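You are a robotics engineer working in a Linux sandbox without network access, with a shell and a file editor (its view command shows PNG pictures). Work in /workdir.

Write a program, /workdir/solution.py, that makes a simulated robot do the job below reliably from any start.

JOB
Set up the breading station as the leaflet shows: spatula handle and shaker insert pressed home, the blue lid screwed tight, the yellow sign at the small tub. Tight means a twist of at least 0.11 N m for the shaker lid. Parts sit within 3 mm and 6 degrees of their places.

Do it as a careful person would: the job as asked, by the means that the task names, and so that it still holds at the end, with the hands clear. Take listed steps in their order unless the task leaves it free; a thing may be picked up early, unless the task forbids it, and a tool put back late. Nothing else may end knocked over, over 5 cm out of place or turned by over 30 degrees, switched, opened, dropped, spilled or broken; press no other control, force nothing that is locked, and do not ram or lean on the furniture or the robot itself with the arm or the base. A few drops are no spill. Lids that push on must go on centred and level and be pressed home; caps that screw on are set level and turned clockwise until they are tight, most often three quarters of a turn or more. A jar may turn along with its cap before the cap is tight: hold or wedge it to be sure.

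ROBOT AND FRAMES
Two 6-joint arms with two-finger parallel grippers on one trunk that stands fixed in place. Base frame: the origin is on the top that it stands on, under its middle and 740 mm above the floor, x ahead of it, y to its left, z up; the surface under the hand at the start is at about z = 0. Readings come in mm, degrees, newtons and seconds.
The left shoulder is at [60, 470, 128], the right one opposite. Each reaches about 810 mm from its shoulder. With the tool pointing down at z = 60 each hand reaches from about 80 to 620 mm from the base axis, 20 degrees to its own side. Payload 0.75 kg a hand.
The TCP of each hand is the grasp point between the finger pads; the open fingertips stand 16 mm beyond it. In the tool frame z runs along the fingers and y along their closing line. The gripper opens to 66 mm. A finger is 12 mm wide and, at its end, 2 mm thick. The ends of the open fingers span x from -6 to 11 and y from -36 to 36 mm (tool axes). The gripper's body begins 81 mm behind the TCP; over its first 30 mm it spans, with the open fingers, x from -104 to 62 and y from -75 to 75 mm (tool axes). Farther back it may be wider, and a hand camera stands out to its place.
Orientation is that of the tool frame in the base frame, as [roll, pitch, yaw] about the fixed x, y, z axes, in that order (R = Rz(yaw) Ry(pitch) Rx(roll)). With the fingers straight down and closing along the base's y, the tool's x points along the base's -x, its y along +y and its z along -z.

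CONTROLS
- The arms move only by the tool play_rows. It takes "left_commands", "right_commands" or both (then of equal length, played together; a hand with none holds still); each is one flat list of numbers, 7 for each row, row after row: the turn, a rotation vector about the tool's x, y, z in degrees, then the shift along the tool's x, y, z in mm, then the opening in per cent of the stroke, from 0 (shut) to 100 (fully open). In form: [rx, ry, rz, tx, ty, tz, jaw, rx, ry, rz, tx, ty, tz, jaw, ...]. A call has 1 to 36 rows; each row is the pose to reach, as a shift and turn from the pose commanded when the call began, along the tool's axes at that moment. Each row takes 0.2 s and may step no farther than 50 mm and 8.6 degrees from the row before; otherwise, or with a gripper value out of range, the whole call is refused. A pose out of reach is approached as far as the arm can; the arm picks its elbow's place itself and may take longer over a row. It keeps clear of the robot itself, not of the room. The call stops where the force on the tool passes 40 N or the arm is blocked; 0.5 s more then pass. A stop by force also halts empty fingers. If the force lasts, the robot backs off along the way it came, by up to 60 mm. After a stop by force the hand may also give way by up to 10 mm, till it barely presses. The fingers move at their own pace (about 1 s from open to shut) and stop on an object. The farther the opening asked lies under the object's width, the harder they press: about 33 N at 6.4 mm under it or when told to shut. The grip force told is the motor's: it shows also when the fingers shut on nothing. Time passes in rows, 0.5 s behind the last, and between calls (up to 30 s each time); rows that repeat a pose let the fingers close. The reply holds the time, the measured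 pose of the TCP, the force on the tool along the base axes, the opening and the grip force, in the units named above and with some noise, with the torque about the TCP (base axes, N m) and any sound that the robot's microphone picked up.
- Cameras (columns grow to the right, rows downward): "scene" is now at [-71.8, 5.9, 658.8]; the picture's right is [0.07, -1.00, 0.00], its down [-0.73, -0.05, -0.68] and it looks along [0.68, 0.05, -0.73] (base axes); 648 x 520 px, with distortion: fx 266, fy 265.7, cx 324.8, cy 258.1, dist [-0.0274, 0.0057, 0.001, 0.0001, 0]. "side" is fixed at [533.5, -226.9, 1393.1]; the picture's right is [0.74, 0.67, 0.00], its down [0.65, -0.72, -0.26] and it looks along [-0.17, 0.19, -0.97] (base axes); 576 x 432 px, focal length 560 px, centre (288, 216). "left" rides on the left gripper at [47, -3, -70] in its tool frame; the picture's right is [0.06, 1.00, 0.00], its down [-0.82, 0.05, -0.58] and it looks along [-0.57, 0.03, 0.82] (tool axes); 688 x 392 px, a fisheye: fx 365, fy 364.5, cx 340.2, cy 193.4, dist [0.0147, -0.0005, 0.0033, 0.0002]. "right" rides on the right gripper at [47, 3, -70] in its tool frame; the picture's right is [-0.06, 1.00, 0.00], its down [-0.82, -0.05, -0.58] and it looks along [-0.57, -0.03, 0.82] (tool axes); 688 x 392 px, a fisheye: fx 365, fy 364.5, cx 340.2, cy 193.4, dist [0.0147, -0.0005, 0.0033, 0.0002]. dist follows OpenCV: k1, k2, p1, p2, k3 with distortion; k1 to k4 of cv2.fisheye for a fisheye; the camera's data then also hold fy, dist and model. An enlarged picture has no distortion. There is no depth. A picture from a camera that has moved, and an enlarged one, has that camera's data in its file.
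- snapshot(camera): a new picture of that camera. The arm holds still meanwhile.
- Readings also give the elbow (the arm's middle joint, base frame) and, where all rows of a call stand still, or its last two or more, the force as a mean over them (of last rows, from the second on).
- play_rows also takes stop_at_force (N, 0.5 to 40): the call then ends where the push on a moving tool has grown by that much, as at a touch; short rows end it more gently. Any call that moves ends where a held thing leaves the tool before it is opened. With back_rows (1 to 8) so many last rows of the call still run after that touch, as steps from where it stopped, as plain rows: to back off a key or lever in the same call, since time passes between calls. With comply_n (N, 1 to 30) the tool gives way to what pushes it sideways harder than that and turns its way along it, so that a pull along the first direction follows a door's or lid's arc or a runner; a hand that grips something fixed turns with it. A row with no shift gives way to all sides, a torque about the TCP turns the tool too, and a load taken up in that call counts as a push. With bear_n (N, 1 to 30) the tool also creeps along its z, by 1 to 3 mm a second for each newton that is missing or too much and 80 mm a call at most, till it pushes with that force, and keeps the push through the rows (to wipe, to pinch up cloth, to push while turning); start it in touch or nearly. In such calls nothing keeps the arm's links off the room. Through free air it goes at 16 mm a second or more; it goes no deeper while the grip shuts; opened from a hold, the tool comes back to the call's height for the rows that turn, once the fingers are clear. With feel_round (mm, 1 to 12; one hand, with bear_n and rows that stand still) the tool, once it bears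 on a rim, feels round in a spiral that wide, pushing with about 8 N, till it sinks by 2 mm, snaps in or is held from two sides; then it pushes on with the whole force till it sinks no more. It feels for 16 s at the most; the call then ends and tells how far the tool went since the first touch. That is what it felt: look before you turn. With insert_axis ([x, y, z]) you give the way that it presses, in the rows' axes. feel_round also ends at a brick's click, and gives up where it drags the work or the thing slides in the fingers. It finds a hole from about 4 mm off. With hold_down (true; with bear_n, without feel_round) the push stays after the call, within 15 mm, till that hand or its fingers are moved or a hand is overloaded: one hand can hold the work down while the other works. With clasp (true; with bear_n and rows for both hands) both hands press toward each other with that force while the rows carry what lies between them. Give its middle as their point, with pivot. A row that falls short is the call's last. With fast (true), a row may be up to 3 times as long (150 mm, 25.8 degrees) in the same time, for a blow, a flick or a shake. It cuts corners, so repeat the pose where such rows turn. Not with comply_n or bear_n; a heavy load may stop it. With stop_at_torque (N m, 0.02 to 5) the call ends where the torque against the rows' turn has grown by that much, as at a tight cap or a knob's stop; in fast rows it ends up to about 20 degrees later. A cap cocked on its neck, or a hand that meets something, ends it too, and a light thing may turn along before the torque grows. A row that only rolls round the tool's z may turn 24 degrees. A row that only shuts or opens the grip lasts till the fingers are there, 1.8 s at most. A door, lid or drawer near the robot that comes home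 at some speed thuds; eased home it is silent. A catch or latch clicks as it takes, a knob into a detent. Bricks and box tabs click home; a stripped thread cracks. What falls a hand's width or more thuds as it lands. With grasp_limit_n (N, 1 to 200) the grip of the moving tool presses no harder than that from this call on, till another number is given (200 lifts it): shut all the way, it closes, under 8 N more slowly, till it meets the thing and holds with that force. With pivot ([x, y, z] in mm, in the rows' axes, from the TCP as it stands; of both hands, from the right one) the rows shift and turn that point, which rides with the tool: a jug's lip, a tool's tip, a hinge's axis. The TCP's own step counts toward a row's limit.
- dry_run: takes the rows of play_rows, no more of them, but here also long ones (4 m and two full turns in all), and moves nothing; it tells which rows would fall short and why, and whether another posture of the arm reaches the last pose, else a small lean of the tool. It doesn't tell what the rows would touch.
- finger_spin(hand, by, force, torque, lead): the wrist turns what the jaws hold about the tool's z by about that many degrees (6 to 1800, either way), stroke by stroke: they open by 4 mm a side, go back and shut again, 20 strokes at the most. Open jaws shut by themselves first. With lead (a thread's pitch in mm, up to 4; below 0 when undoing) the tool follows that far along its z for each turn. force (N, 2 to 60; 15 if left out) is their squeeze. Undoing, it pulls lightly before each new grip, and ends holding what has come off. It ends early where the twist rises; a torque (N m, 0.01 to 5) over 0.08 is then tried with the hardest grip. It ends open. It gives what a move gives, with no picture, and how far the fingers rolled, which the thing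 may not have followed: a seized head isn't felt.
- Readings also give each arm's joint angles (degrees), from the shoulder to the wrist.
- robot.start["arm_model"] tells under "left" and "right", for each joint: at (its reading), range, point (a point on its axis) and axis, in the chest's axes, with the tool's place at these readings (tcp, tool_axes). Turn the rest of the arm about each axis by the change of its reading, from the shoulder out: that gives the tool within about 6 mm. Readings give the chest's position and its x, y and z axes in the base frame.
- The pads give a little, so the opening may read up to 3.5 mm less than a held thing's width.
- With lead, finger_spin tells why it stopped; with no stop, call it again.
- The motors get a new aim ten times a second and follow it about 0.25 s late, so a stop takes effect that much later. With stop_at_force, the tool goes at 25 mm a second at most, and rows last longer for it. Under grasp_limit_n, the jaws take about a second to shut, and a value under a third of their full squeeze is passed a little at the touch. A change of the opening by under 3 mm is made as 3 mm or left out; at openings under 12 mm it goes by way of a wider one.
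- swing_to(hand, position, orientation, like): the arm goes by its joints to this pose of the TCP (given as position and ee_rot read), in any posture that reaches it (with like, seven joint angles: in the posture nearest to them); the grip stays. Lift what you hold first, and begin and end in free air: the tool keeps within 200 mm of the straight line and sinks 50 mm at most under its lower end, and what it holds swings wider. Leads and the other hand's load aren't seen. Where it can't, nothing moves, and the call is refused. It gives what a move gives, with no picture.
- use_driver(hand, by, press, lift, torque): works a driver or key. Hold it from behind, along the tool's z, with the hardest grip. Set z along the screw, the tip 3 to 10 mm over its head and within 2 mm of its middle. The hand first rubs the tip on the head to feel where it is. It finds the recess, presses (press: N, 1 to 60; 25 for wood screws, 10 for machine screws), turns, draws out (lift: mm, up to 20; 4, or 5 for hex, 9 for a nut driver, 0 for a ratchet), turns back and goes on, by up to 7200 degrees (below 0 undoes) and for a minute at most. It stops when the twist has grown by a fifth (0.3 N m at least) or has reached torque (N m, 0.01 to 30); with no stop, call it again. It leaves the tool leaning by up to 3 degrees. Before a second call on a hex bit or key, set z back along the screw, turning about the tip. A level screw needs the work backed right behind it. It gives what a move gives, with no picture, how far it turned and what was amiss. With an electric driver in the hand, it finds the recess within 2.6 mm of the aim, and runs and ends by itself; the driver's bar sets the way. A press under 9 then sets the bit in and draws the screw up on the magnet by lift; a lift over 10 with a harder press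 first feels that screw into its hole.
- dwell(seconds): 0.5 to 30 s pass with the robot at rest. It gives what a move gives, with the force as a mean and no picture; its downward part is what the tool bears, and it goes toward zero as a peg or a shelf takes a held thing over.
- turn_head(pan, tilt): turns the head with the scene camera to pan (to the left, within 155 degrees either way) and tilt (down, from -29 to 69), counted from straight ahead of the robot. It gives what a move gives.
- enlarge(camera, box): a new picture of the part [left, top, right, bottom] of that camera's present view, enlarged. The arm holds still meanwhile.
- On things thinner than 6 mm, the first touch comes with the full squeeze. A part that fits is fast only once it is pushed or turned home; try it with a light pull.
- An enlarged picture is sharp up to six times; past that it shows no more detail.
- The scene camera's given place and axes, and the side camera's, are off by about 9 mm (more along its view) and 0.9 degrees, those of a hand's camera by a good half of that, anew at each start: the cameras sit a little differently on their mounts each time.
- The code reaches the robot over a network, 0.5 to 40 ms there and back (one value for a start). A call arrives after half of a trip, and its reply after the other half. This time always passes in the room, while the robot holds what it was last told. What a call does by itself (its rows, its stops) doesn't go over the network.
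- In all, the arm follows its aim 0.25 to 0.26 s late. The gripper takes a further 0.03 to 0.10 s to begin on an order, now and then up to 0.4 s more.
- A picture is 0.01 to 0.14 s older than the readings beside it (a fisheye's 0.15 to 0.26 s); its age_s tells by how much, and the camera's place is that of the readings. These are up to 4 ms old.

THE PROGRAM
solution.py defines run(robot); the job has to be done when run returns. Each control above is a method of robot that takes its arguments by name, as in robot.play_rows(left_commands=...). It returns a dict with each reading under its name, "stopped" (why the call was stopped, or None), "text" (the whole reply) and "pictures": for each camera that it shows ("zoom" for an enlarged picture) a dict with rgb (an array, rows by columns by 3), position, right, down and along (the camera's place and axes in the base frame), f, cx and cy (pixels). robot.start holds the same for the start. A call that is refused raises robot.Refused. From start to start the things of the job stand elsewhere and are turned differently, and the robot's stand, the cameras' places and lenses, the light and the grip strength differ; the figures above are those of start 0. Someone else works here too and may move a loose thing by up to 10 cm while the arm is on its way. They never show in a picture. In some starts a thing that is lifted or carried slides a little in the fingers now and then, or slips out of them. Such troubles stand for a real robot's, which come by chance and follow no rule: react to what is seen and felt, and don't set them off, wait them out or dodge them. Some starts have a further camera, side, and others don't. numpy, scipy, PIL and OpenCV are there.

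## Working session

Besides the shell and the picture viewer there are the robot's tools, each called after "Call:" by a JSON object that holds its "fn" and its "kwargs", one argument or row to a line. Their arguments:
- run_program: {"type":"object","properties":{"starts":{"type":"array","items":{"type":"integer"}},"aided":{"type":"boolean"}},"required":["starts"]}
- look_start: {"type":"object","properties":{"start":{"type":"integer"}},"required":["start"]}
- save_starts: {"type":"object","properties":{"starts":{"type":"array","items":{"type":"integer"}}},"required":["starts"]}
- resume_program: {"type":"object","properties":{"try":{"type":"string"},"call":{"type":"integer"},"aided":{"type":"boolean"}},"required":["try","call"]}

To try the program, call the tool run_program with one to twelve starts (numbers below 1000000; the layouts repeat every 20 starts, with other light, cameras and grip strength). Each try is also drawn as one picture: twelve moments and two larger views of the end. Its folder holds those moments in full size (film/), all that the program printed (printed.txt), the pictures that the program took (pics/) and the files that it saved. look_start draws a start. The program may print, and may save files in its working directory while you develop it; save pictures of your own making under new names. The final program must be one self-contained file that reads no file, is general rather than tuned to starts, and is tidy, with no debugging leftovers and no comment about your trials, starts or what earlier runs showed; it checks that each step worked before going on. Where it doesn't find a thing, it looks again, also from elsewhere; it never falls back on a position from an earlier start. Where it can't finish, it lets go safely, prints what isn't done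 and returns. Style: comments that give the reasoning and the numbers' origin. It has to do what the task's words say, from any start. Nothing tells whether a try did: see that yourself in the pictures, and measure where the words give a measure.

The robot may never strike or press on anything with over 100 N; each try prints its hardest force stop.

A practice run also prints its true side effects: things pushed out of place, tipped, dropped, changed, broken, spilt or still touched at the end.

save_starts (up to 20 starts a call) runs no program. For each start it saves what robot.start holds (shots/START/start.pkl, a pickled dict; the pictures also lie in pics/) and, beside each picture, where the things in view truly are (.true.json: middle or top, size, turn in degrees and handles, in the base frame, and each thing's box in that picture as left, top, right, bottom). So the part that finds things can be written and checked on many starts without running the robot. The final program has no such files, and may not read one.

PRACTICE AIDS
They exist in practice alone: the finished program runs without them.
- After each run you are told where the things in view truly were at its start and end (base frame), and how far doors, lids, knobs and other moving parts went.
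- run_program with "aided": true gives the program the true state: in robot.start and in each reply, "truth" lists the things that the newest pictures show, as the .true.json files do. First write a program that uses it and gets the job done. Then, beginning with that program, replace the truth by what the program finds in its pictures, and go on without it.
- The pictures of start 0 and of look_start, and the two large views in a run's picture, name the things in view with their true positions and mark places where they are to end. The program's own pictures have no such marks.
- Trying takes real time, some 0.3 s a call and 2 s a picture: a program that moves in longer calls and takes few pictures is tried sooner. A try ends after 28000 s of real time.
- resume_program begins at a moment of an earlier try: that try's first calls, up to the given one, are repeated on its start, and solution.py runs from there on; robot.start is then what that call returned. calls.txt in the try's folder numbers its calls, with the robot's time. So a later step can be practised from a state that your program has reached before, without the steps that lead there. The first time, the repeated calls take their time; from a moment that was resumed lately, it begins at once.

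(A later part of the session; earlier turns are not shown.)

```bash
cd /workdir && wc -l src/* && ls dev exp
```

```text
   147 src/a_geom.py
   110 src/b_shapes.py
   163 src/c_models.py
   297 src/d_vision.py
   122 src/e_belief.py
   173 src/f_arm.py
   232 src/g_sight.py
   264 src/h_plan.py
   188 src/i_scout.py
   345 src/j_job.py
  2041 total
dev:
ba.py
ba_init.py
ba_show.py
bodies.pkl
build.sh
bundle.py
collect.py
collect2.py
collect3.py
collect4.py
crop.py
dim.json
err.pkl
err1.py
err2.py
err3.py
err4.py
err5.py
fing.py
hooks.py
lag.pkl
lay.py
lg.sh
lib.py
models_p.py
mos.py
rd.py
replay.py
sim.py
sub.py
t1.py
t10.py
t11.py
t12.py
t2.py
t3.py
t4.py
t5.py
t6.py
t7.py
t8.py
t9.py

exp:
e1.py
e2.py
e3.py
```

```bash
cd /workdir && cat src/j_job.py
```

```text
# ---------------------------------------------------------------------------------------------
# The job, in the leaflet's order.
# ---------------------------------------------------------------------------------------------

class Seat:
    """Where a part belongs: on which base, where its foot lies there, how deep it goes in, by how much it may be off
    as it enters (the gap round it and the chamfers that lead it in), and how high it rests before it is made fast."""

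    def __init__(self, base, foot, depth, play, loose=0.0):
        self.base, self.local, self.depth, self.play, self.loose = base, pose(foot), depth, play, loose


def on_board(name, play):
    x, y, _, _, top, _ = HOLDERS[name]
    return Seat("board", (x, y, BOARD_TOP), top - BOARD_TOP, play)


SEATS = {
    "spatula head": on_board("spatula head", 2.6),
    "spatula handle": Seat("spatula head", (0, 0, 55), 20, 1.8, loose=4.0),
    "shaker": on_board("shaker", 2.8),
    "insert": Seat("shaker", (0, 0, 82.6), 8, 2.0, loose=1.5),
    "lid": Seat("shaker", (0, 0, 72), 21, 2.2, loose=4.0),
    "small tub": on_board("small tub", 4.0),
    "large tub": on_board("large tub", 4.0),
    "sifter": Seat("large tub", (0, 0, 3), 47, 4.0),
    "yellow sign": on_board("yellow sign", 2.6),
    "orange sign": on_board("orange sign", 2.6),
}
PRESSES = {"spatula handle": (11, 15, 19), "insert": (18, 24, 30)}  # N, tried in turn till the fit snaps


class Job(Scout):
    def __init__(self, robot):
        super().__init__(robot)
        self.seated, self.fast = {}, set()  # each seated part's turn in its seat; the parts that are pressed or screwed home

    # ----- Taking a thing

    def landmarks(self, name):
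        """The two standing things nearest to a thing."""
        others = [other for other in self.belief.things() if other not in (name, "leaflet", *self.cell.doubtful)
                  and not any(self.belief.rides_on(other, hand) for hand in self.arms)]
        return sorted(others, key=lambda other: least_gap(self.belief.blocks([name]), self.belief.blocks([other]), 300))[:2]

    def sight(self, arm, name):
        """Looks at a thing from just in front of it, and once more and wider if the two cameras do not agree."""
        for slack in (1.5, 8):
            self.belief.loosen(name, scatter_of(slack, slack, 0.2, 0.3, 0.3, slack))
            far = self.cell.look("scene", [name, arm.name], np.r_[self.cell.corners(name, 5 + 2 * slack), self.fingers(arm)])[name]
            near = self.cell.look(arm.name, [name, *self.landmarks(name)])[name]
            note_state(self, name, arm)  #DBG
            if (far or near) and (False not in (far, near) or slack > 5):
                return
        if not self.holder(name):
            self.cell.doubtful.add(name)
        raise Trouble(f"the {name} is not where it was")

    def close_on(self, arm, name, grasp, goal):
        arm.settle_at(goal, (1.4, 2.0), grasp.pad)
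        arm.grip(0)
        note(f"   gripped {name}: {arm.opening}")  #DBG
        # The opening reads up to 3.5 mm less than the width.
        if not max(grasp.width - 5, grasp.width / 3) < arm.opening < grasp.width + 2.5:
            raise Trouble(f"the fingers did not get the {name}")

    def take(self, arm, name, grasp):
        """Takes a thing from where it stands, or from the other hand."""
        arm.jaw = grasp.opening
        self.travel(arm, arm.joints_for(self.belief.pose(name) @ grasp.pose @ BACK))
        self.sight(arm, name)
        goal = self.belief.pose(name) @ grasp.pose
        try:
            stopped = arm.follow([arm.joints_for(goal @ pose(Z * -short)) for short in (36, 18, 0)], 15.0, touching=True)
            if stopped or np.linalg.norm(difference(arm.tool, goal)[:3]) > 8:
                raise Trouble(f"the {arm.name} hand met something on its way to the {name}")
            arm.resync()
            self.close_on(arm, name, grasp, goal)
        except Trouble:
            self.let_go(arm, grasp.opening)
            raise
        # The pads centre it between them and square it to their faces; along them it stays where it was.
        self.belief.hang(name, arm.name)
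        lever = carried(self.belief.frames[name].local[:3, 3] - grasp.pad)
        self.belief.loosen(name, lever @ scatter_of(1, 3, 1, 4, 2, 4) @ lever.T)
        self.belief.assume(name, arm.name, inverse(grasp.pose), lever @ scatter_of(9, 0.7, 9, 1.5, 15, 1.5) @ lever.T)
        arm.grasp, arm.held_at = grasp, arm.opening

    def holder(self, name):
        return next((arm for arm in self.arms.values() if arm.load == name), None)

    def let_go(self, arm, opening):
        arm.grip(opening)
        arm.follow(arm.line(arm.tool @ BACK), 15.0)

    def rise_for(self, name):
        """How far a thing has to be lifted to be clear of all round it."""
        obstacles, blocks = self.planner.obstacles(but=[name]), self.belief.blocks([name])
        return next((rise for rise in range(20, 90, 5) if least_gap(blocks + Z * rise, obstacles) > 15), 90)

    def pick(self, arm, name, grasp, rise):
        """Takes and lifts a thing. One that binds in its stand would take the tray along; it is then set back."""
        support = self.belief.frames[name].parent
        self.take(arm, name, grasp)
        start = arm.tool
        stopped = arm.follow(arm.line(shifted(start, Z * rise)), 12.0, touching=True)
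        short = rise - (arm.tool[2, 3] - start[2, 3])
        note(f"   lifted {name}, short by {short:.1f}")  #DBG
        if stopped or short > 12 or (name in IN_STANDS and support in SUPPORTS and not self.track(support)):
            arm.follow(arm.line(start), 12.0, touching=True)
            arm.ease()
            self.belief.hang(name, support)
            self.cell.doubtful.add(name)
            self.let_go(arm, grasp.opening)
            raise Trouble(f"the {name} did not come free")
        arm.resync()

    def may_have_slid(self, arm, amount=1.0):
        """A held thing can slide along the pads and turn about their closing line."""
        lever = carried(self.belief.frames[arm.load].local[:3, 3] - arm.grasp.pad)
        self.belief.loosen(arm.load, amount ** 2 * lever @ scatter_of(2, 0.3, 2, 0.7, 3, 0.7) @ lever.T)

    def hand_over(self, giver, taker, grasp, meeting):
        name = giver.load
        self.travel(giver, giver.joints_for(meeting @ inverse(self.belief.frames[name].local)))
        self.may_have_slid(giver, 2.0)
        self.cell.look("scene", [name, giver.name], np.r_[self.cell.corners(name, 15), self.fingers(giver)])
        self.cell.look(giver.name, [name])
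        self.take(taker, name, grasp)
        self.let_go(giver, giver.grasp.opening)

    # ----- Setting a thing in its seat

    def seat_pose(self, name, spin=0.0):
        return self.belief.pose(SEATS[name].base) @ SEATS[name].local @ pose(rotation=Z * spin)

    def mouth(self, name):
        """Points round the opening that a part goes into, and round the part's foot just above it."""
        seat, size = SEATS[name], THINGS[name].high[:2] * 2
        return apply(self.seat_pose(name), block(*(size + 3), seat.depth + 1, seat.depth + 14))

    def inspect(self, name, cameras, arm):
        """Looks at a part and its seat. True if each of them shows in most of the pictures that can tell."""
        mouth, base = self.mouth(name), SEATS[name].base
        around = np.r_[self.cell.corners(name, 8), mouth + 25 * unit(mouth - mouth.mean(0))]
        marks, sights = [base, name] if base == "board" else [base, "board", name], []
        for camera in cameras:
            sights.append(self.cell.look(camera, marks, None if camera == arm.name else around))
        note_state(self, name, arm)  #DBG
        votes = [[sight[mark] for sight in sights] for mark in (name, base)]
        return all(vote.count(True) >= max(1, vote.count(False)) for vote in votes)

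    def inspect_held(self, arm, cameras, slid):
        name = arm.load
        self.may_have_slid(arm, slid)
        if not self.inspect(name, cameras, arm):
            self.track("board")
            self.may_have_slid(arm, 4.0)
            if not self.inspect(name, cameras, arm):
                raise Trouble(f"the {name} and its place are not both to be seen")

    def miss(self, name, spin):
        """By how much a part is off its seat: across, in height and in turn."""
        off = difference(self.seat_pose(name, spin), self.belief.pose(name))
        note(f"   off {name}: {off.round(1)}")  #DBG
        return np.linalg.norm(off[:2]), off[2], np.linalg.norm(off[3:] if THINGS[name].period else off[3:5])

    def height(self, name):
        return self.belief.pose(name)[2, 3] - self.seat_pose(name)[2, 3]

    def tool_for(self, arm, spin, height):
        return shifted(self.seat_pose(arm.load, spin), Z * height) @ inverse(self.belief.frames[arm.load].local)

    def watchers(self, arm, name):
        """The cameras for a fit. For a close one the other hand comes to look on from the side."""
        other = self.cell.other(arm)
        outlook = self.planner.outlook(other, self.mouth(name)) if SEATS[name].play < 3.5 else None
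        if outlook is None:
            return ["scene", arm.name]
        other.jaw = STROKE
        self.travel(other, outlook)
        self.cell.look(other.name, ["board"])
        return ["scene", arm.name, other.name]

    def line_up(self, arm, spin):
        """Brings the held part to just above its seat, checked by sight. Returns the cameras that see it there."""
        name = arm.load
        seat = SEATS[name]
        self.travel(arm, arm.joints_for(self.tool_for(arm, spin, seat.depth + 22)))
        cameras = self.watchers(arm, name)
        self.inspect_held(arm, cameras, 1.5)
        for attempt in range(4):
            goal = self.tool_for(arm, spin, seat.depth + 4)
            if arm.strain(arm.joints_for(goal)) == np.inf:
                raise Trouble(f"the {name} has slid too far in the fingers")
            if attempt == 0 or self.miss(name, spin)[2] > 1.5:
                self.slide(arm, goal, 8.0)
            arm.settle_at(goal, (seat.play / 3, 2.5), self.belief.frames[name].local[:3, 3])
            self.inspect_held(arm, cameras, 0.4)
            across, _, askew = self.miss(name, spin)
            if across < seat.play / 2 and askew < 2.5:
                break
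        return cameras

    def lower(self, arm, spin):
        """Lowers the held part in short steps. Where it lags 4 mm behind them it has met something, and the hand feels
        round for the way on. Returns whether it has gone in."""
        name = arm.load
        seat, aim, feels = SEATS[name], self.height(name), 0
        while self.height(name) > seat.loose + 0.8 and aim > seat.loose - 3:
            aim = max(aim - (5 if aim > seat.depth - 8 else 8), seat.loose - 3)
            stopped = arm.follow(arm.line(self.tool_for(arm, spin, aim)), 6.0, touching=True)
            self.miss(name, spin)  #DBG
            if stopped or self.height(name) > max(aim + 4, seat.loose + 2.5):
                if feels == 2:
                    break
                arm.bear(6 if name in PRESSES else 12, feel_round=2.5)
                arm.ease()
                self.miss(name, spin)  #DBG
                aim, feels = self.height(name), feels + 1
        return self.height(name) < min(seat.depth - 3, seat.loose + seat.depth / 3)

    def press(self, arm, name, forces):
        """Presses harder and harder till the fit snaps home."""
        for force in forces:
            if "snap" in self.cell.sounds:
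                break
            arm.bear(force, 8)
        if "snap" in self.cell.sounds:
            self.fast.add(name)

    def set_down(self, arm, spin):
        name = arm.load
        seat, cameras = SEATS[name], self.line_up(arm, spin)
        checkpoint(self, f"lined up {name}", spin=spin, cameras=cameras)  #DBG
        self.cell.sounds = ""
        if not self.lower(arm, spin):
            self.slide(arm, shifted(arm.tool, Z * (seat.depth + 15 - self.height(name))), 8.0)
            raise Trouble(f"the {name} did not go in")
        if name in PRESSES:
            self.press(arm, name, PRESSES[name])
        arm.ease()
        self.miss(name, spin)  #DBG
        # Once let go it rights itself and drops what is left of the way.
        drop = max(self.height(name), 0)
        self.belief.put(name, Frame(seat.base, shifted(seat.local @ pose(rotation=Z * spin), Z * drop / 2)),
                        scatter_of(1.5, 1.5, 1.5 + drop / 2, 1.5, 1.5, 2))
        self.let_go(arm, arm.grasp.release)
        self.check_seat(name, spin, cameras, arm)

    def check_seat(self, name, spin, cameras, arm):
        """The job allows 3 mm and 6 degrees; a little of that is kept back for the error of sight."""
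        seat = SEATS[name]
        self.track("board")
        if seat.base != "board":
            self.belief.loosen(seat.base, scatter_of(0.5, 0.5, 0, 0.4, 0.4, 0.7))
        if not self.inspect(name, cameras, arm):
            self.cell.doubtful.add(name)
            raise Trouble(f"the {name} is not seen in its place")
        across, height, askew = self.miss(name, spin)
        if across > 2.8 or askew > 5 or height > 2.5 + (0 if name in self.fast else seat.loose):
            raise Trouble(f"the {name} does not sit right")
        self.seated[name] = spin
        note(f"   SEATED {name} fast {name in self.fast}")  #DBG

    def bring(self, name):
        holder = self.holder(name)
        rise = 0 if holder else self.rise_for(name)
        (arm, grasp), second, spin = self.planner.transfer(name, self.seat_pose(name), (rise, SEATS[name].depth + 22), holder)
        self.rest(self.cell.other(arm))
        if not holder:
            self.pick(arm, name, grasp, rise)
        if second:
            self.hand_over(arm, *second)
            arm = second[0]
        self.set_down(arm, spin)

    # ----- Making things fast

    def push_home(self, name):
        """Where the grip was too weak to press a part home, the shut fingertips push on its top."""
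        top = THINGS[name].high[2]
        arm, grasp = self.planner.reach_for(name, [Grasp([0, 0, top], Y, 0, 0, lean) for lean in leans(48, 6)])
        self.rest(self.cell.other(arm))
        arm.jaw = 0
        self.travel(arm, arm.joints_for(shifted(self.belief.pose(name) @ grasp.pose, Z * 30)))
        self.sight(arm, name)
        goal = shifted(self.belief.pose(name) @ grasp.pose, Z * 7)
        self.slide(arm, goal, 8.0)
        arm.settle_at(goal, (0.9, 2.5), grasp.pad)
        self.cell.sounds = ""
        self.press(arm, name, (*PRESSES[name][1:], 30))
        arm.ease()
        self.slide(arm, shifted(arm.tool, Z * 35))
        self.track("board")
        if name not in self.fast:
            raise Trouble(f"the {name} did not snap home")

    def screw(self):
        raise Trouble("not yet")

    # ----- The whole

    def is_done(self, name):
        return name in self.seated and (name in self.fast or not SEATS[name].loose)

    def do(self, name):
        if name not in self.seated:
            if not self.holder(name):
                self.survey()
            if name in self.cell.doubtful or name not in self.belief.frames:
                raise Trouble(f"the {name} is not to be found")
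            self.track("board")
            self.bring(name)
        checkpoint(self, f"seated {name}")  #DBG
        if not self.is_done(name):
            self.screw() if name == "lid" else self.push_home(name)

    def run(self):
        self.clear_view()
        self.find_furniture()
        for arm in self.arms.values():
            self.calibrate(arm)
            self.rest(arm)
        for name in SEATS:
            checkpoint(self, f"before {name}")  #DBG
            for attempt in range(3):
                if self.is_done(name) or not (SEATS[name].base == "board" or SEATS[name].base in self.seated):
                    break
                try:
                    self.do(name)
                except Trouble as trouble:
                    note(f"TROUBLE {trouble}")  #DBG
                    checkpoint(self, f"trouble {name} {attempt}")  #DBG
                    print(trouble)
            if self.holder(name):
                return
        for arm in self.arms.values():
            self.rest(arm)


def run(robot):
    Job(robot).run()
```

```bash
cd /workdir && cat src/a_geom.py src/b_shapes.py src/c_models.py
```

```text
import copy
import functools
import itertools

import cv2
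import numpy as np
from scipy.spatial.transform import Rotation

X, Y, Z = np.eye(3)


# ---------------------------------------------------------------------------------------------
# Poses are 4 x 4 matrices in mm; angles are in degrees.
# ---------------------------------------------------------------------------------------------

def unit(v):
    v = np.asarray(v, float)
    return v / np.maximum(np.linalg.norm(v, axis=-1, keepdims=True), 1e-12)


def turn(vector):
    """Rotation matrix of a rotation vector in degrees."""
    return cv2.Rodrigues(np.radians(np.asarray(vector, float)))[0]


def turn_of(matrix):
    return Rotation.from_matrix(matrix[:3, :3]).as_rotvec(degrees=True)


def pose(position=(0, 0, 0), rotation=(0, 0, 0)):
    out = np.eye(4)
    rotation = np.asarray(rotation, float)
    out[:3, :3] = rotation if rotation.ndim == 2 else turn(rotation)
    out[:3, 3] = position
    return out


def flat_pose(x, y, z, yaw):
    return pose((x, y, z), Z * yaw)


def inverse(frame):
    return pose(-frame[:3, :3].T @ frame[:3, 3], frame[:3, :3].T)


def apply(frame, points):
    return np.asarray(points, float) @ frame[:3, :3].T + frame[:3, 3]


def shifted(frame, shift):
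    return pose(frame[:3, 3] + shift, frame[:3, :3])


def yaw_of(frame):
    return np.degrees(np.arctan2(frame[1, 0], frame[0, 0]))


def tilt_of(frame):
    return np.degrees(np.arccos(np.clip(frame[2, 2], -1, 1)))


def wrap(angle, period=360.0):
    return (np.asarray(angle) + period / 2) % period - period / 2


def difference(a, b):
    """Shift and turn (base axes) that take pose a to pose b."""
    return np.r_[b[:3, 3] - a[:3, 3], turn_of(b[:3, :3] @ a[:3, :3].T)]


def moved(frame, step):
    """The pose shifted by step[:3] and turned about its own origin by step[3:] (base axes)."""
    return pose(frame[:3, 3] + step[:3], turn(step[3:]) @ frame[:3, :3])


def between(a, b, share):
    return moved(a, difference(a, b) * share)


def carried(arm):
    """How a small shift and turn of a frame shows at a point that lies arm away from its origin."""
    out = np.eye(6)
    out[:3, 3:] = -np.radians(np.cross(np.eye(3), arm))
    return out


def in_axes(frame):
    """Takes a shift and turn from a frame's own axes to those that the frame is given in."""
    return np.kron(np.eye(2), frame[:3, :3])


def tool_down(position, yaw=0.0, lean=0.0):
    """Fingers down, the camera side facing away from the heading yaw; lean tips the fingers toward it."""
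    return pose(position, turn(Z * yaw) @ turn(Y * (180.0 - lean)))


class Kinematics:
    """One arm as six joints: heading, shoulder, elbow, forearm roll, wrist pitch, wrist roll."""

    def __init__(self, model, chest):
        real = [0, 1, 3, 4, 5, 6]  # the third entry of the readings is a placeholder
        points = np.array(model["point"], float)
        self.sign = np.where([1, 0, 0, 1, 0, 1], np.sign(model["axis"][0][2]), 1.0)
        self.limits = np.sort(np.array(model["range"], float)[real] * self.sign[:, None], axis=1)
        self.shoulder = points[1] + chest
        upper = points[3] - points[1]
        self.upper = np.linalg.norm(upper)
        self.crook = np.degrees(np.arccos(upper[2] / self.upper))
        heading = turn(Z * model["at"][0] * self.sign[0]) @ X
        self.crook = np.copysign(self.crook, upper @ heading) - model["at"][1]
        self.fore = np.linalg.norm(points[5] - points[3])
        self.hand = np.linalg.norm(np.array(model["tcp"]) - points[5])

    def chain(self, q):
        """Tool pose, and a point on each joint's axis with that axis."""
        heading = turn(Z * q[0])
        elbow = self.shoulder + heading @ turn(Y * (q[1] + self.crook)) @ Z * self.upper
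        fore = heading @ turn(Y * (q[1] + q[2] - 90))
        wrist = elbow + fore[:, 0] * self.fore
        rolled = fore @ turn(X * q[3])
        hand = rolled @ turn(Y * q[4]) @ turn(X * q[5])
        tool = pose(wrist + hand[:, 0] * self.hand, np.c_[-hand[:, 2], hand[:, 1], hand[:, 0]])
        points = np.array([self.shoulder, self.shoulder, elbow, wrist, wrist, wrist])
        axes = np.array([Z, heading[:, 1], heading[:, 1], fore[:, 0], rolled[:, 1], hand[:, 0]])
        return tool, points, axes

    def tool(self, q):
        return self.chain(q)[0]

    def jacobian(self, q):
        """Tool shift (mm) and turn (degrees) for one degree of each joint."""
        tool, points, axes = self.chain(q)
        return np.r_[np.radians(np.cross(axes, tool[:3, 3] - points)).T, axes.T]

    def joints(self, tool):
        """Joint angles with the elbow up and the wrist bent forward; beyond its length the arm is straight."""
        wrist = tool[:3, 3] - tool[:3, 2] * self.hand - self.shoulder
        span = np.clip(np.linalg.norm(wrist), 50, self.upper + self.fore - 0.01)
        at_shoulder = np.arccos((self.upper ** 2 + span ** 2 - self.fore ** 2) / (2 * self.upper * span))
        at_elbow = np.arccos((self.upper ** 2 + self.fore ** 2 - span ** 2) / (2 * self.upper * self.fore))
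        q0 = np.degrees(np.arctan2(wrist[1], wrist[0]))
        q1 = np.degrees(np.arccos(unit(wrist)[2]) - at_shoulder) - self.crook
        q2 = 180 - np.degrees(at_elbow) + self.crook
        m = (turn(Z * q0) @ turn(Y * (q1 + q2 - 90))).T @ np.c_[tool[:3, 2], tool[:3, 1], -tool[:3, 0]]
        wrist_angles = [np.arctan2(m[1, 0], -m[2, 0]), np.arccos(np.clip(m[0, 0], -1, 1)),
                        np.arctan2(m[0, 1], m[0, 2])]
        return np.r_[q0, q1, q2, np.degrees(wrist_angles)]


# ---------------------------------------------------------------------------------------------
# Shapes: faces (to tell what hides what) and edges (to lay over the pictures).
# ---------------------------------------------------------------------------------------------

def rect(width, depth, z, x=0.0, y=0.0, corner=0.0):
    """A level rectangle's outline, counter-clockwise; corner rounds it."""
    signs = np.array([[1, 1], [-1, 1], [-1, -1], [1, -1]])
    arcs = np.radians(np.arange(4)[:, None] * 90 + (np.linspace(0, 90, 5) if corner else np.zeros(1)))
    flat = signs[:, None] * [width / 2 - corner, depth / 2 - corner] + corner * np.stack([np.cos(arcs), np.sin(arcs)], -1)
    flat = flat.reshape(-1, 2) + [x, y]
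    return np.c_[flat, np.full(len(flat), z)]


def circle(radius, z, x=0.0, y=0.0, sides=40):
    angle = np.arange(sides) * 2 * np.pi / sides
    return np.c_[x + radius * np.cos(angle), y + radius * np.sin(angle), np.full(sides, z)]


class Shape:
    """Skins stretched over outlines. Each edge knows its two faces' normals and two weights: how far
    to trust it as an outline against what lies behind, and as a crease between two faces in view."""

    def __init__(self):
        self.faces = np.zeros((0, 4, 3))
        self.edges = np.zeros((0, 2, 3))
        self.normals = np.zeros((0, 2, 3))
        self.trust = np.zeros((0, 2))

    def skin(self, rings, trust=None, sides=None, solid=True):
        """rings run up the outside, over the top and down the inside; trust has a pair for each ring,
        sides one for each band between two rings."""
        rings = np.array(rings, float)
        count = rings.shape[1]
        trust = [(0, 0)] * len(rings) if trust is None else trust
        sides = [(0, 0)] * (len(rings) - 1) if sides is None else sides
        ahead = np.roll(rings, -1, axis=1)
        quads = np.stack([rings[:-1], ahead[:-1], ahead[1:], rings[1:]], axis=2)
        normal = unit(np.cross(quads[:, :, 2] - quads[:, :, 0], quads[:, :, 3] - quads[:, :, 1]))
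        capped = np.concatenate([np.tile(-Z, (1, count, 1)), normal, np.tile(Z, (1, count, 1))])
        for k, pair in enumerate(trust):
            self.lines(rings[k], ahead[k], capped[k], capped[k + 1], pair)
        for k, pair in enumerate(sides):
            self.lines(rings[k], rings[k + 1], np.roll(normal[k], 1, axis=0), normal[k], pair)
        if solid:
            caps = [np.stack([np.tile(r.mean(0), (count // 2, 1)), r[::2], r[1::2], np.roll(r, -2, axis=0)[::2]], 1)
                    for r in (rings[0][::-1], rings[-1])]
            self.faces = np.concatenate([self.faces, quads.reshape(-1, 4, 3)] + caps)
        return self

    def lines(self, starts, ends, first, second, pair):
        if max(pair) > 0:
            self.edges = np.concatenate([self.edges, np.stack([starts, ends], 1)])
            both = np.stack([np.broadcast_to(n, np.shape(starts)) for n in (first, second)], 1)
            self.normals = np.concatenate([self.normals, both])
            self.trust = np.concatenate([self.trust, np.tile(pair, (len(starts), 1))])
        return self

    def mark(self, ring, pair):
        """An outline that is seen on a level face."""
        return self.lines(ring, np.roll(ring, -1, axis=0), Z, Z, pair)


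SHARP, FAINT, OUTLINE, UNSEEN = (1.0, 1.0), (1.0, 0.4), (1.0, 0.0), (0.0, 0.0)


# Blocks stand for things and arms where only their bulk matters: eight corners, two outlines of four.

SIDES = np.array([[0, 3, 2, 1], [4, 5, 6, 7], [0, 1, 5, 4], [1, 2, 6, 5], [2, 3, 7, 6], [3, 0, 4, 7]])


def block(width, depth, bottom, top, x=0.0, y=0.0):
    return np.r_[rect(width, depth, bottom, x, y), rect(width, depth, top, x, y)]


def beam(start, end, side, width, height):
    along = unit(end - start)
    frame = pose(start, np.c_[side, np.cross(along, side), along])
    return apply(frame, block(width, height, 0, np.linalg.norm(end - start)))


def walls(lower, upper, thickness):
    """Four blocks along the sides of a box that is open at the top."""
    out = []
    for k in range(4):
        ends = [k, (k + 1) % 4]
        inward = thickness * np.cross(Z, unit(lower[ends[1]] - lower[k]))
        out.append(np.concatenate([np.r_[ring[ends], ring[ends[::-1]] + inward] for ring in (lower, upper)]))
    return out


def faces_of(blocks):
    return np.asarray(blocks)[:, SIDES].reshape(-1, 4, 3)


def least_gap(first, second, enough=40.0):
    """The least distance between two sets of blocks, by separating axes; below 0 they overlap."""
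    apart = np.maximum(first.min(1)[:, None] - second.max(1), second.min(1) - first.max(1)[:, None]).max(2)
    near = np.nonzero(apart < enough)
    if not len(near[0]):
        return enough
    pairs = np.stack([first[near[0]], second[near[1]]])
    faces = pairs[:, :, SIDES]
    normals = np.cross(faces[..., 2, :] - faces[..., 0, :], faces[..., 3, :] - faces[..., 1, :])
    edges = pairs[:, :, [1, 3, 4]] - pairs[:, :, :1]
    crossed = np.cross(edges[0][:, :, None], edges[1][:, None]).reshape(-1, 9, 3) + 1e-9
    spans = unit(np.concatenate([normals[0], normals[1], crossed], axis=1)) @ pairs.transpose(0, 1, 3, 2)
    low, high = spans.min(3), spans.max(3)
    return min(enough, np.maximum(np.maximum(low[0] - high[1], low[1] - high[0]).max(1), apart[near]).min())


# ---------------------------------------------------------------------------------------------
# The things of the job. All sizes were measured from close-up pictures of them. Each thing's origin
# is the middle of its foot, and its x runs along its longer side.
# ---------------------------------------------------------------------------------------------

BOARD_TOP, TRAY_FLOOR = 12.0, 4.0
# Middle (x, y), outer size, top and wall of each holder on the board and each stand on the trays.
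HOLDERS = {
    "spatula head": (-85.2, 84.0, 58.0, 20.9, 54.0, 4.5),
    "shaker": (74.3, 83.8, 59.9, 59.9, 35.6, 4.5),
    "small tub": (-82.1, -18.3, 107.2, 107.2, 19.3, 4.4),
    "large tub": (74.3, -18.4, 132.2, 132.2, 19.3, 4.4),
    "yellow sign": (-82.1, -101.7, 58.8, 13.6, 23.8, 3.9),
    "orange sign": (74.2, -101.7, 58.8, 13.6, 23.8, 3.9),
}
STANDS = {
    "utensil tray": [(62.1, -21.2, 58.1, 19.0, 40.0, 4.0), (70.3, 100.0, 24.0, 16.0, 43.5, 4.0)],
    "tub tray": [(75.0, -100.2, 60.2, 14.6, 14.0, 4.0), (75.0, -20.0, 60.2, 14.6, 14.0, 4.0)],
}


class Thing:
    """period is the turn about z after which it looks the same, 0 for a round thing."""

    def __init__(self, shape, blocks, period):
        self.shape, self.blocks, self.period = shape, np.array(blocks), period
        corners = self.blocks.reshape(-1, 3)
        self.low, self.high = corners.min(0), corners.max(0)
        self.middle = (self.low + self.high) / 2
        self.corners = block(*(self.high - self.low)[:2], self.low[2], self.high[2], *self.middle[:2])


def add_holder(shape, holder, foot, wall_trust, top_trust, throat_trust):
    x, y, width, depth, top, wall = holder
    chamfer = 2.2
    rings = [rect(width - 2 * inset, depth - 2 * inset, z, x, y)
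             for inset, z in ((0, foot), (0, top), (wall - chamfer, top), (wall, top - chamfer), (wall, foot))]
    shape.skin(rings, [wall_trust, top_trust, (throat_trust[0], 0.2 * throat_trust[1]), throat_trust, UNSEEN],
               [wall_trust, UNSEEN, UNSEEN, UNSEEN])
    return walls(rings[0], rings[1], wall)


def make_board():
    # The board and its holders' walls are wood on wood; only the grey rims stand out well.
    shape, blocks = Shape().skin([rect(310, 230, 0), rect(310, 230, BOARD_TOP)]), [block(310, 230, 0, BOARD_TOP)]
    for holder in HOLDERS.values():
        blocks += add_holder(shape, holder, BOARD_TOP, (0.15, 0), SHARP, SHARP)
    return Thing(shape, blocks, 360)


def make_tray(stands):
    rings = [rect(241 - inset, 331 - inset, z, corner=12) for inset, z in ((4, 8.7), (0, 12.7), (4, 14.7))]
    shape = Shape().skin(rings, [UNSEEN, (0.5, 0.5), UNSEEN], solid=False)
    blocks = [block(241, 331, 0, TRAY_FLOOR)] + walls(rect(241, 331, 0), rect(241, 331, 14), 6)
    for stand in stands:
        blocks += add_holder(shape, stand, TRAY_FLOOR, OUTLINE, FAINT, UNSEEN)
    return Thing(shape, blocks, 360)


def make_leaflet():
    # A sheet that leans back by 30 degrees on its stand.
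    sheet = np.array([[[210, y + 3, z], [-210, y + 3, z], [-210, y, z], [210, y, z]] for y, z in ((-98, 1), (55, 265))], float)
    bulk = np.r_[rect(420, 193, 0), rect(420, 44, 265, y=75)]
    return Thing(Shape().skin(sheet, [OUTLINE, SHARP], [SHARP]), [bulk], 360)


def make_head():
    blade = [rect(39.6, 2.4, 0), rect(47.6, 5.9, 4.6), rect(47.6, 10.9, 18.5), rect(47.6, 10.9, 55)]
    shape = Shape().skin(blade, [OUTLINE] * 3 + [UNSEEN], [OUTLINE, FAINT, FAINT])
    top = np.array([[23.8, 5.45], [7.45, 5.45], [7.45, 6.0]])  # it is a little thicker round the socket
    top = np.r_[top, top[::-1] * [-1, 1]]
    shape.skin([np.c_[np.r_[top, -top], np.full(12, z)] for z in (55, 75)], [UNSEEN, FAINT], [OUTLINE])
    return Thing(shape.mark(rect(14.9, 6.4, 75), SHARP), [block(47.6, 10.9, 0, 75)], 180)


def make_bar(width, depth, height):
    shape = Shape().skin([rect(width, depth, z, corner=0.8) for z in (0, height)], [OUTLINE, FAINT], [OUTLINE])
    return Thing(shape, [block(width, depth, 0, height)], 180)


def make_shaker():
    shape = Shape().skin([rect(side, side, z, corner=2) for side, z in ((49.5, 0), (49.5, 63), (40, 71.8))],
                         [OUTLINE] * 3, [OUTLINE] * 2)
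    neck = [(19.7, 71.8), (19.7, 81.5), (18.6, 82.6), (16, 82.6), (16, 89.4), (14.9, 90.5), (12.9, 90.5)]
    shape.skin([circle(*ring) for ring in neck], [OUTLINE, (1, 0.3), (1, 0.3), (0.5, 0.2), (1, 0.3), (1, 0.3), SHARP],
               [OUTLINE, OUTLINE, UNSEEN, OUTLINE, OUTLINE, UNSEEN])
    return Thing(shape, [block(49.5, 49.5, 0, 68), block(34, 34, 68, 90.5)], 90)


def make_insert():
    shape = Shape().skin([circle(19.5, 0), circle(19.5, 9.6), circle(18.7, 10.4)], [OUTLINE, (1, 0.2), (1, 0.5)], [OUTLINE, UNSEEN])
    return Thing(shape.mark(circle(2.7, 10.4, sides=12), SHARP), [block(36, 36, 0, 10.4)], 0)


def make_lid():
    shape = Shape().skin([circle(24.6, 0), circle(24.6, 24)], [OUTLINE, FAINT], [OUTLINE])
    return Thing(shape, [block(46, 46, 0, 24)], 0)


def make_sifter():
    shape = Shape().skin([rect(112.7, 112.7, 0), rect(112.7, 112.7, 8.6)], [(0.5, 0), SHARP], [OUTLINE])
    knob = [(5.1, 8.6), (5.1, 38.3), (7.9, 38.3), (11.2, 41.4), (11.2, 53.8), (7.9, 58)]
    shape.skin([circle(*ring, sides=24) for ring in knob], [UNSEEN] * 2 + [OUTLINE] * 4, [OUTLINE, UNSEEN] + [OUTLINE] * 3)
    return Thing(shape.mark(rect(104, 104, 8.6), (0.5, 0.5)), [block(112.7, 112.7, 0, 8.6), block(22, 22, 8.6, 58)], 90)


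def make_tub(side, height):
    # Clear plastic hides nothing. The walls, 2.7 thick, draw in by 4.5 toward the foot.
    rings = [rect(side - 9, side - 9, 6, corner=12), rect(side, side, height, corner=12),
             rect(side - 5.4, side - 5.4, height, corner=9.3), rect(side - 24.7, side - 24.7, 2.5, corner=9.4)]
    shape = Shape().skin(rings, [OUTLINE, FAINT, OUTLINE, (0.5, 0.5)], [OUTLINE, UNSEEN, UNSEEN], solid=False)
    foot = side - 10
    return Thing(shape, [block(foot, foot, 0, 2.5)] + walls(rect(foot, foot, 0), rect(side, side, height), 2.7), 90)


THINGS = {
    "board": make_board(), "leaflet": make_leaflet(), **{name: make_tray(stands) for name, stands in STANDS.items()},
    "spatula head": make_head(), "spatula handle": make_bar(14, 6, 170),
    "shaker": make_shaker(), "insert": make_insert(), "lid": make_lid(), "sifter": make_sifter(),
    "small tub": make_tub(105, 44), "large tub": make_tub(130, 50),
    "yellow sign": make_bar(50, 5, 42), "orange sign": make_bar(50, 5, 42),
}
# Their colours in the pictures, as red against green and yellow against blue (see Picture).
TINTS = {
    "utensil tray": (0.02, 0.08), "tub tray": (0.0, 0.05), "leaflet": (0.03, 0.1), "spatula head": (1.2, 0.6),
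    "spatula handle": (0.37, 0.77), "shaker": (0.0, 0.39), "insert": (0.03, 0.1), "lid": (-0.4, -0.55),
    "sifter": (0.03, 0.1), "yellow sign": (0.15, 0.92), "orange sign": (0.52, 0.84),
}


# ---------------------------------------------------------------------------------------------
# The gripper, in the tool's axes.
# ---------------------------------------------------------------------------------------------

STROKE, TIP = 66.0, 16.0
# Cross-sections of a finger as its camera shows them: z, least and most x, inner and outer face from the jaw's opening.
FINGER = [(-66, -23, 27, 2, 22), (-50, -21, 29, 2, 22), (-41, -19, 21, 1.7, 21), (-28, -15.1, 17.8, 3.1, 18.6), (TIP, -1.5, 8.9, -0.1, 0.3)]
# Rail, camera, motor bracket and wrist; together they fill the span that is given for the gripper's body.
BODY = np.array([block(60, 150, -115, -81), block(48, 56, -115, -58, x=48), block(104, 70, -140, -83, x=-52), block(80, 80, -235, -115)])


def finger_rings(opening, side):
    return [rect(high - low, outer - inner, z, (high + low) / 2, side * (opening + inner + outer) / 2)
            for z, low, high, inner, outer in FINGER]


@functools.lru_cache(maxsize=8)
def finger_shape(opening):
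    shape = Shape()
    for side in (1, -1):
        shape.skin(finger_rings(opening, side), [UNSEEN] * 4 + [OUTLINE], [UNSEEN] * 3 + [OUTLINE])
    return shape


@functools.cache
def finger_blocks(opening):
    out = []
    for side in (1, -1):
        rings = finger_rings(opening, side)
        out += [np.r_[rings[3], rings[4]], np.r_[rings[1], rings[3]], np.r_[rings[1] - 31 * Z, rings[1]]]
    return np.array(out)
```

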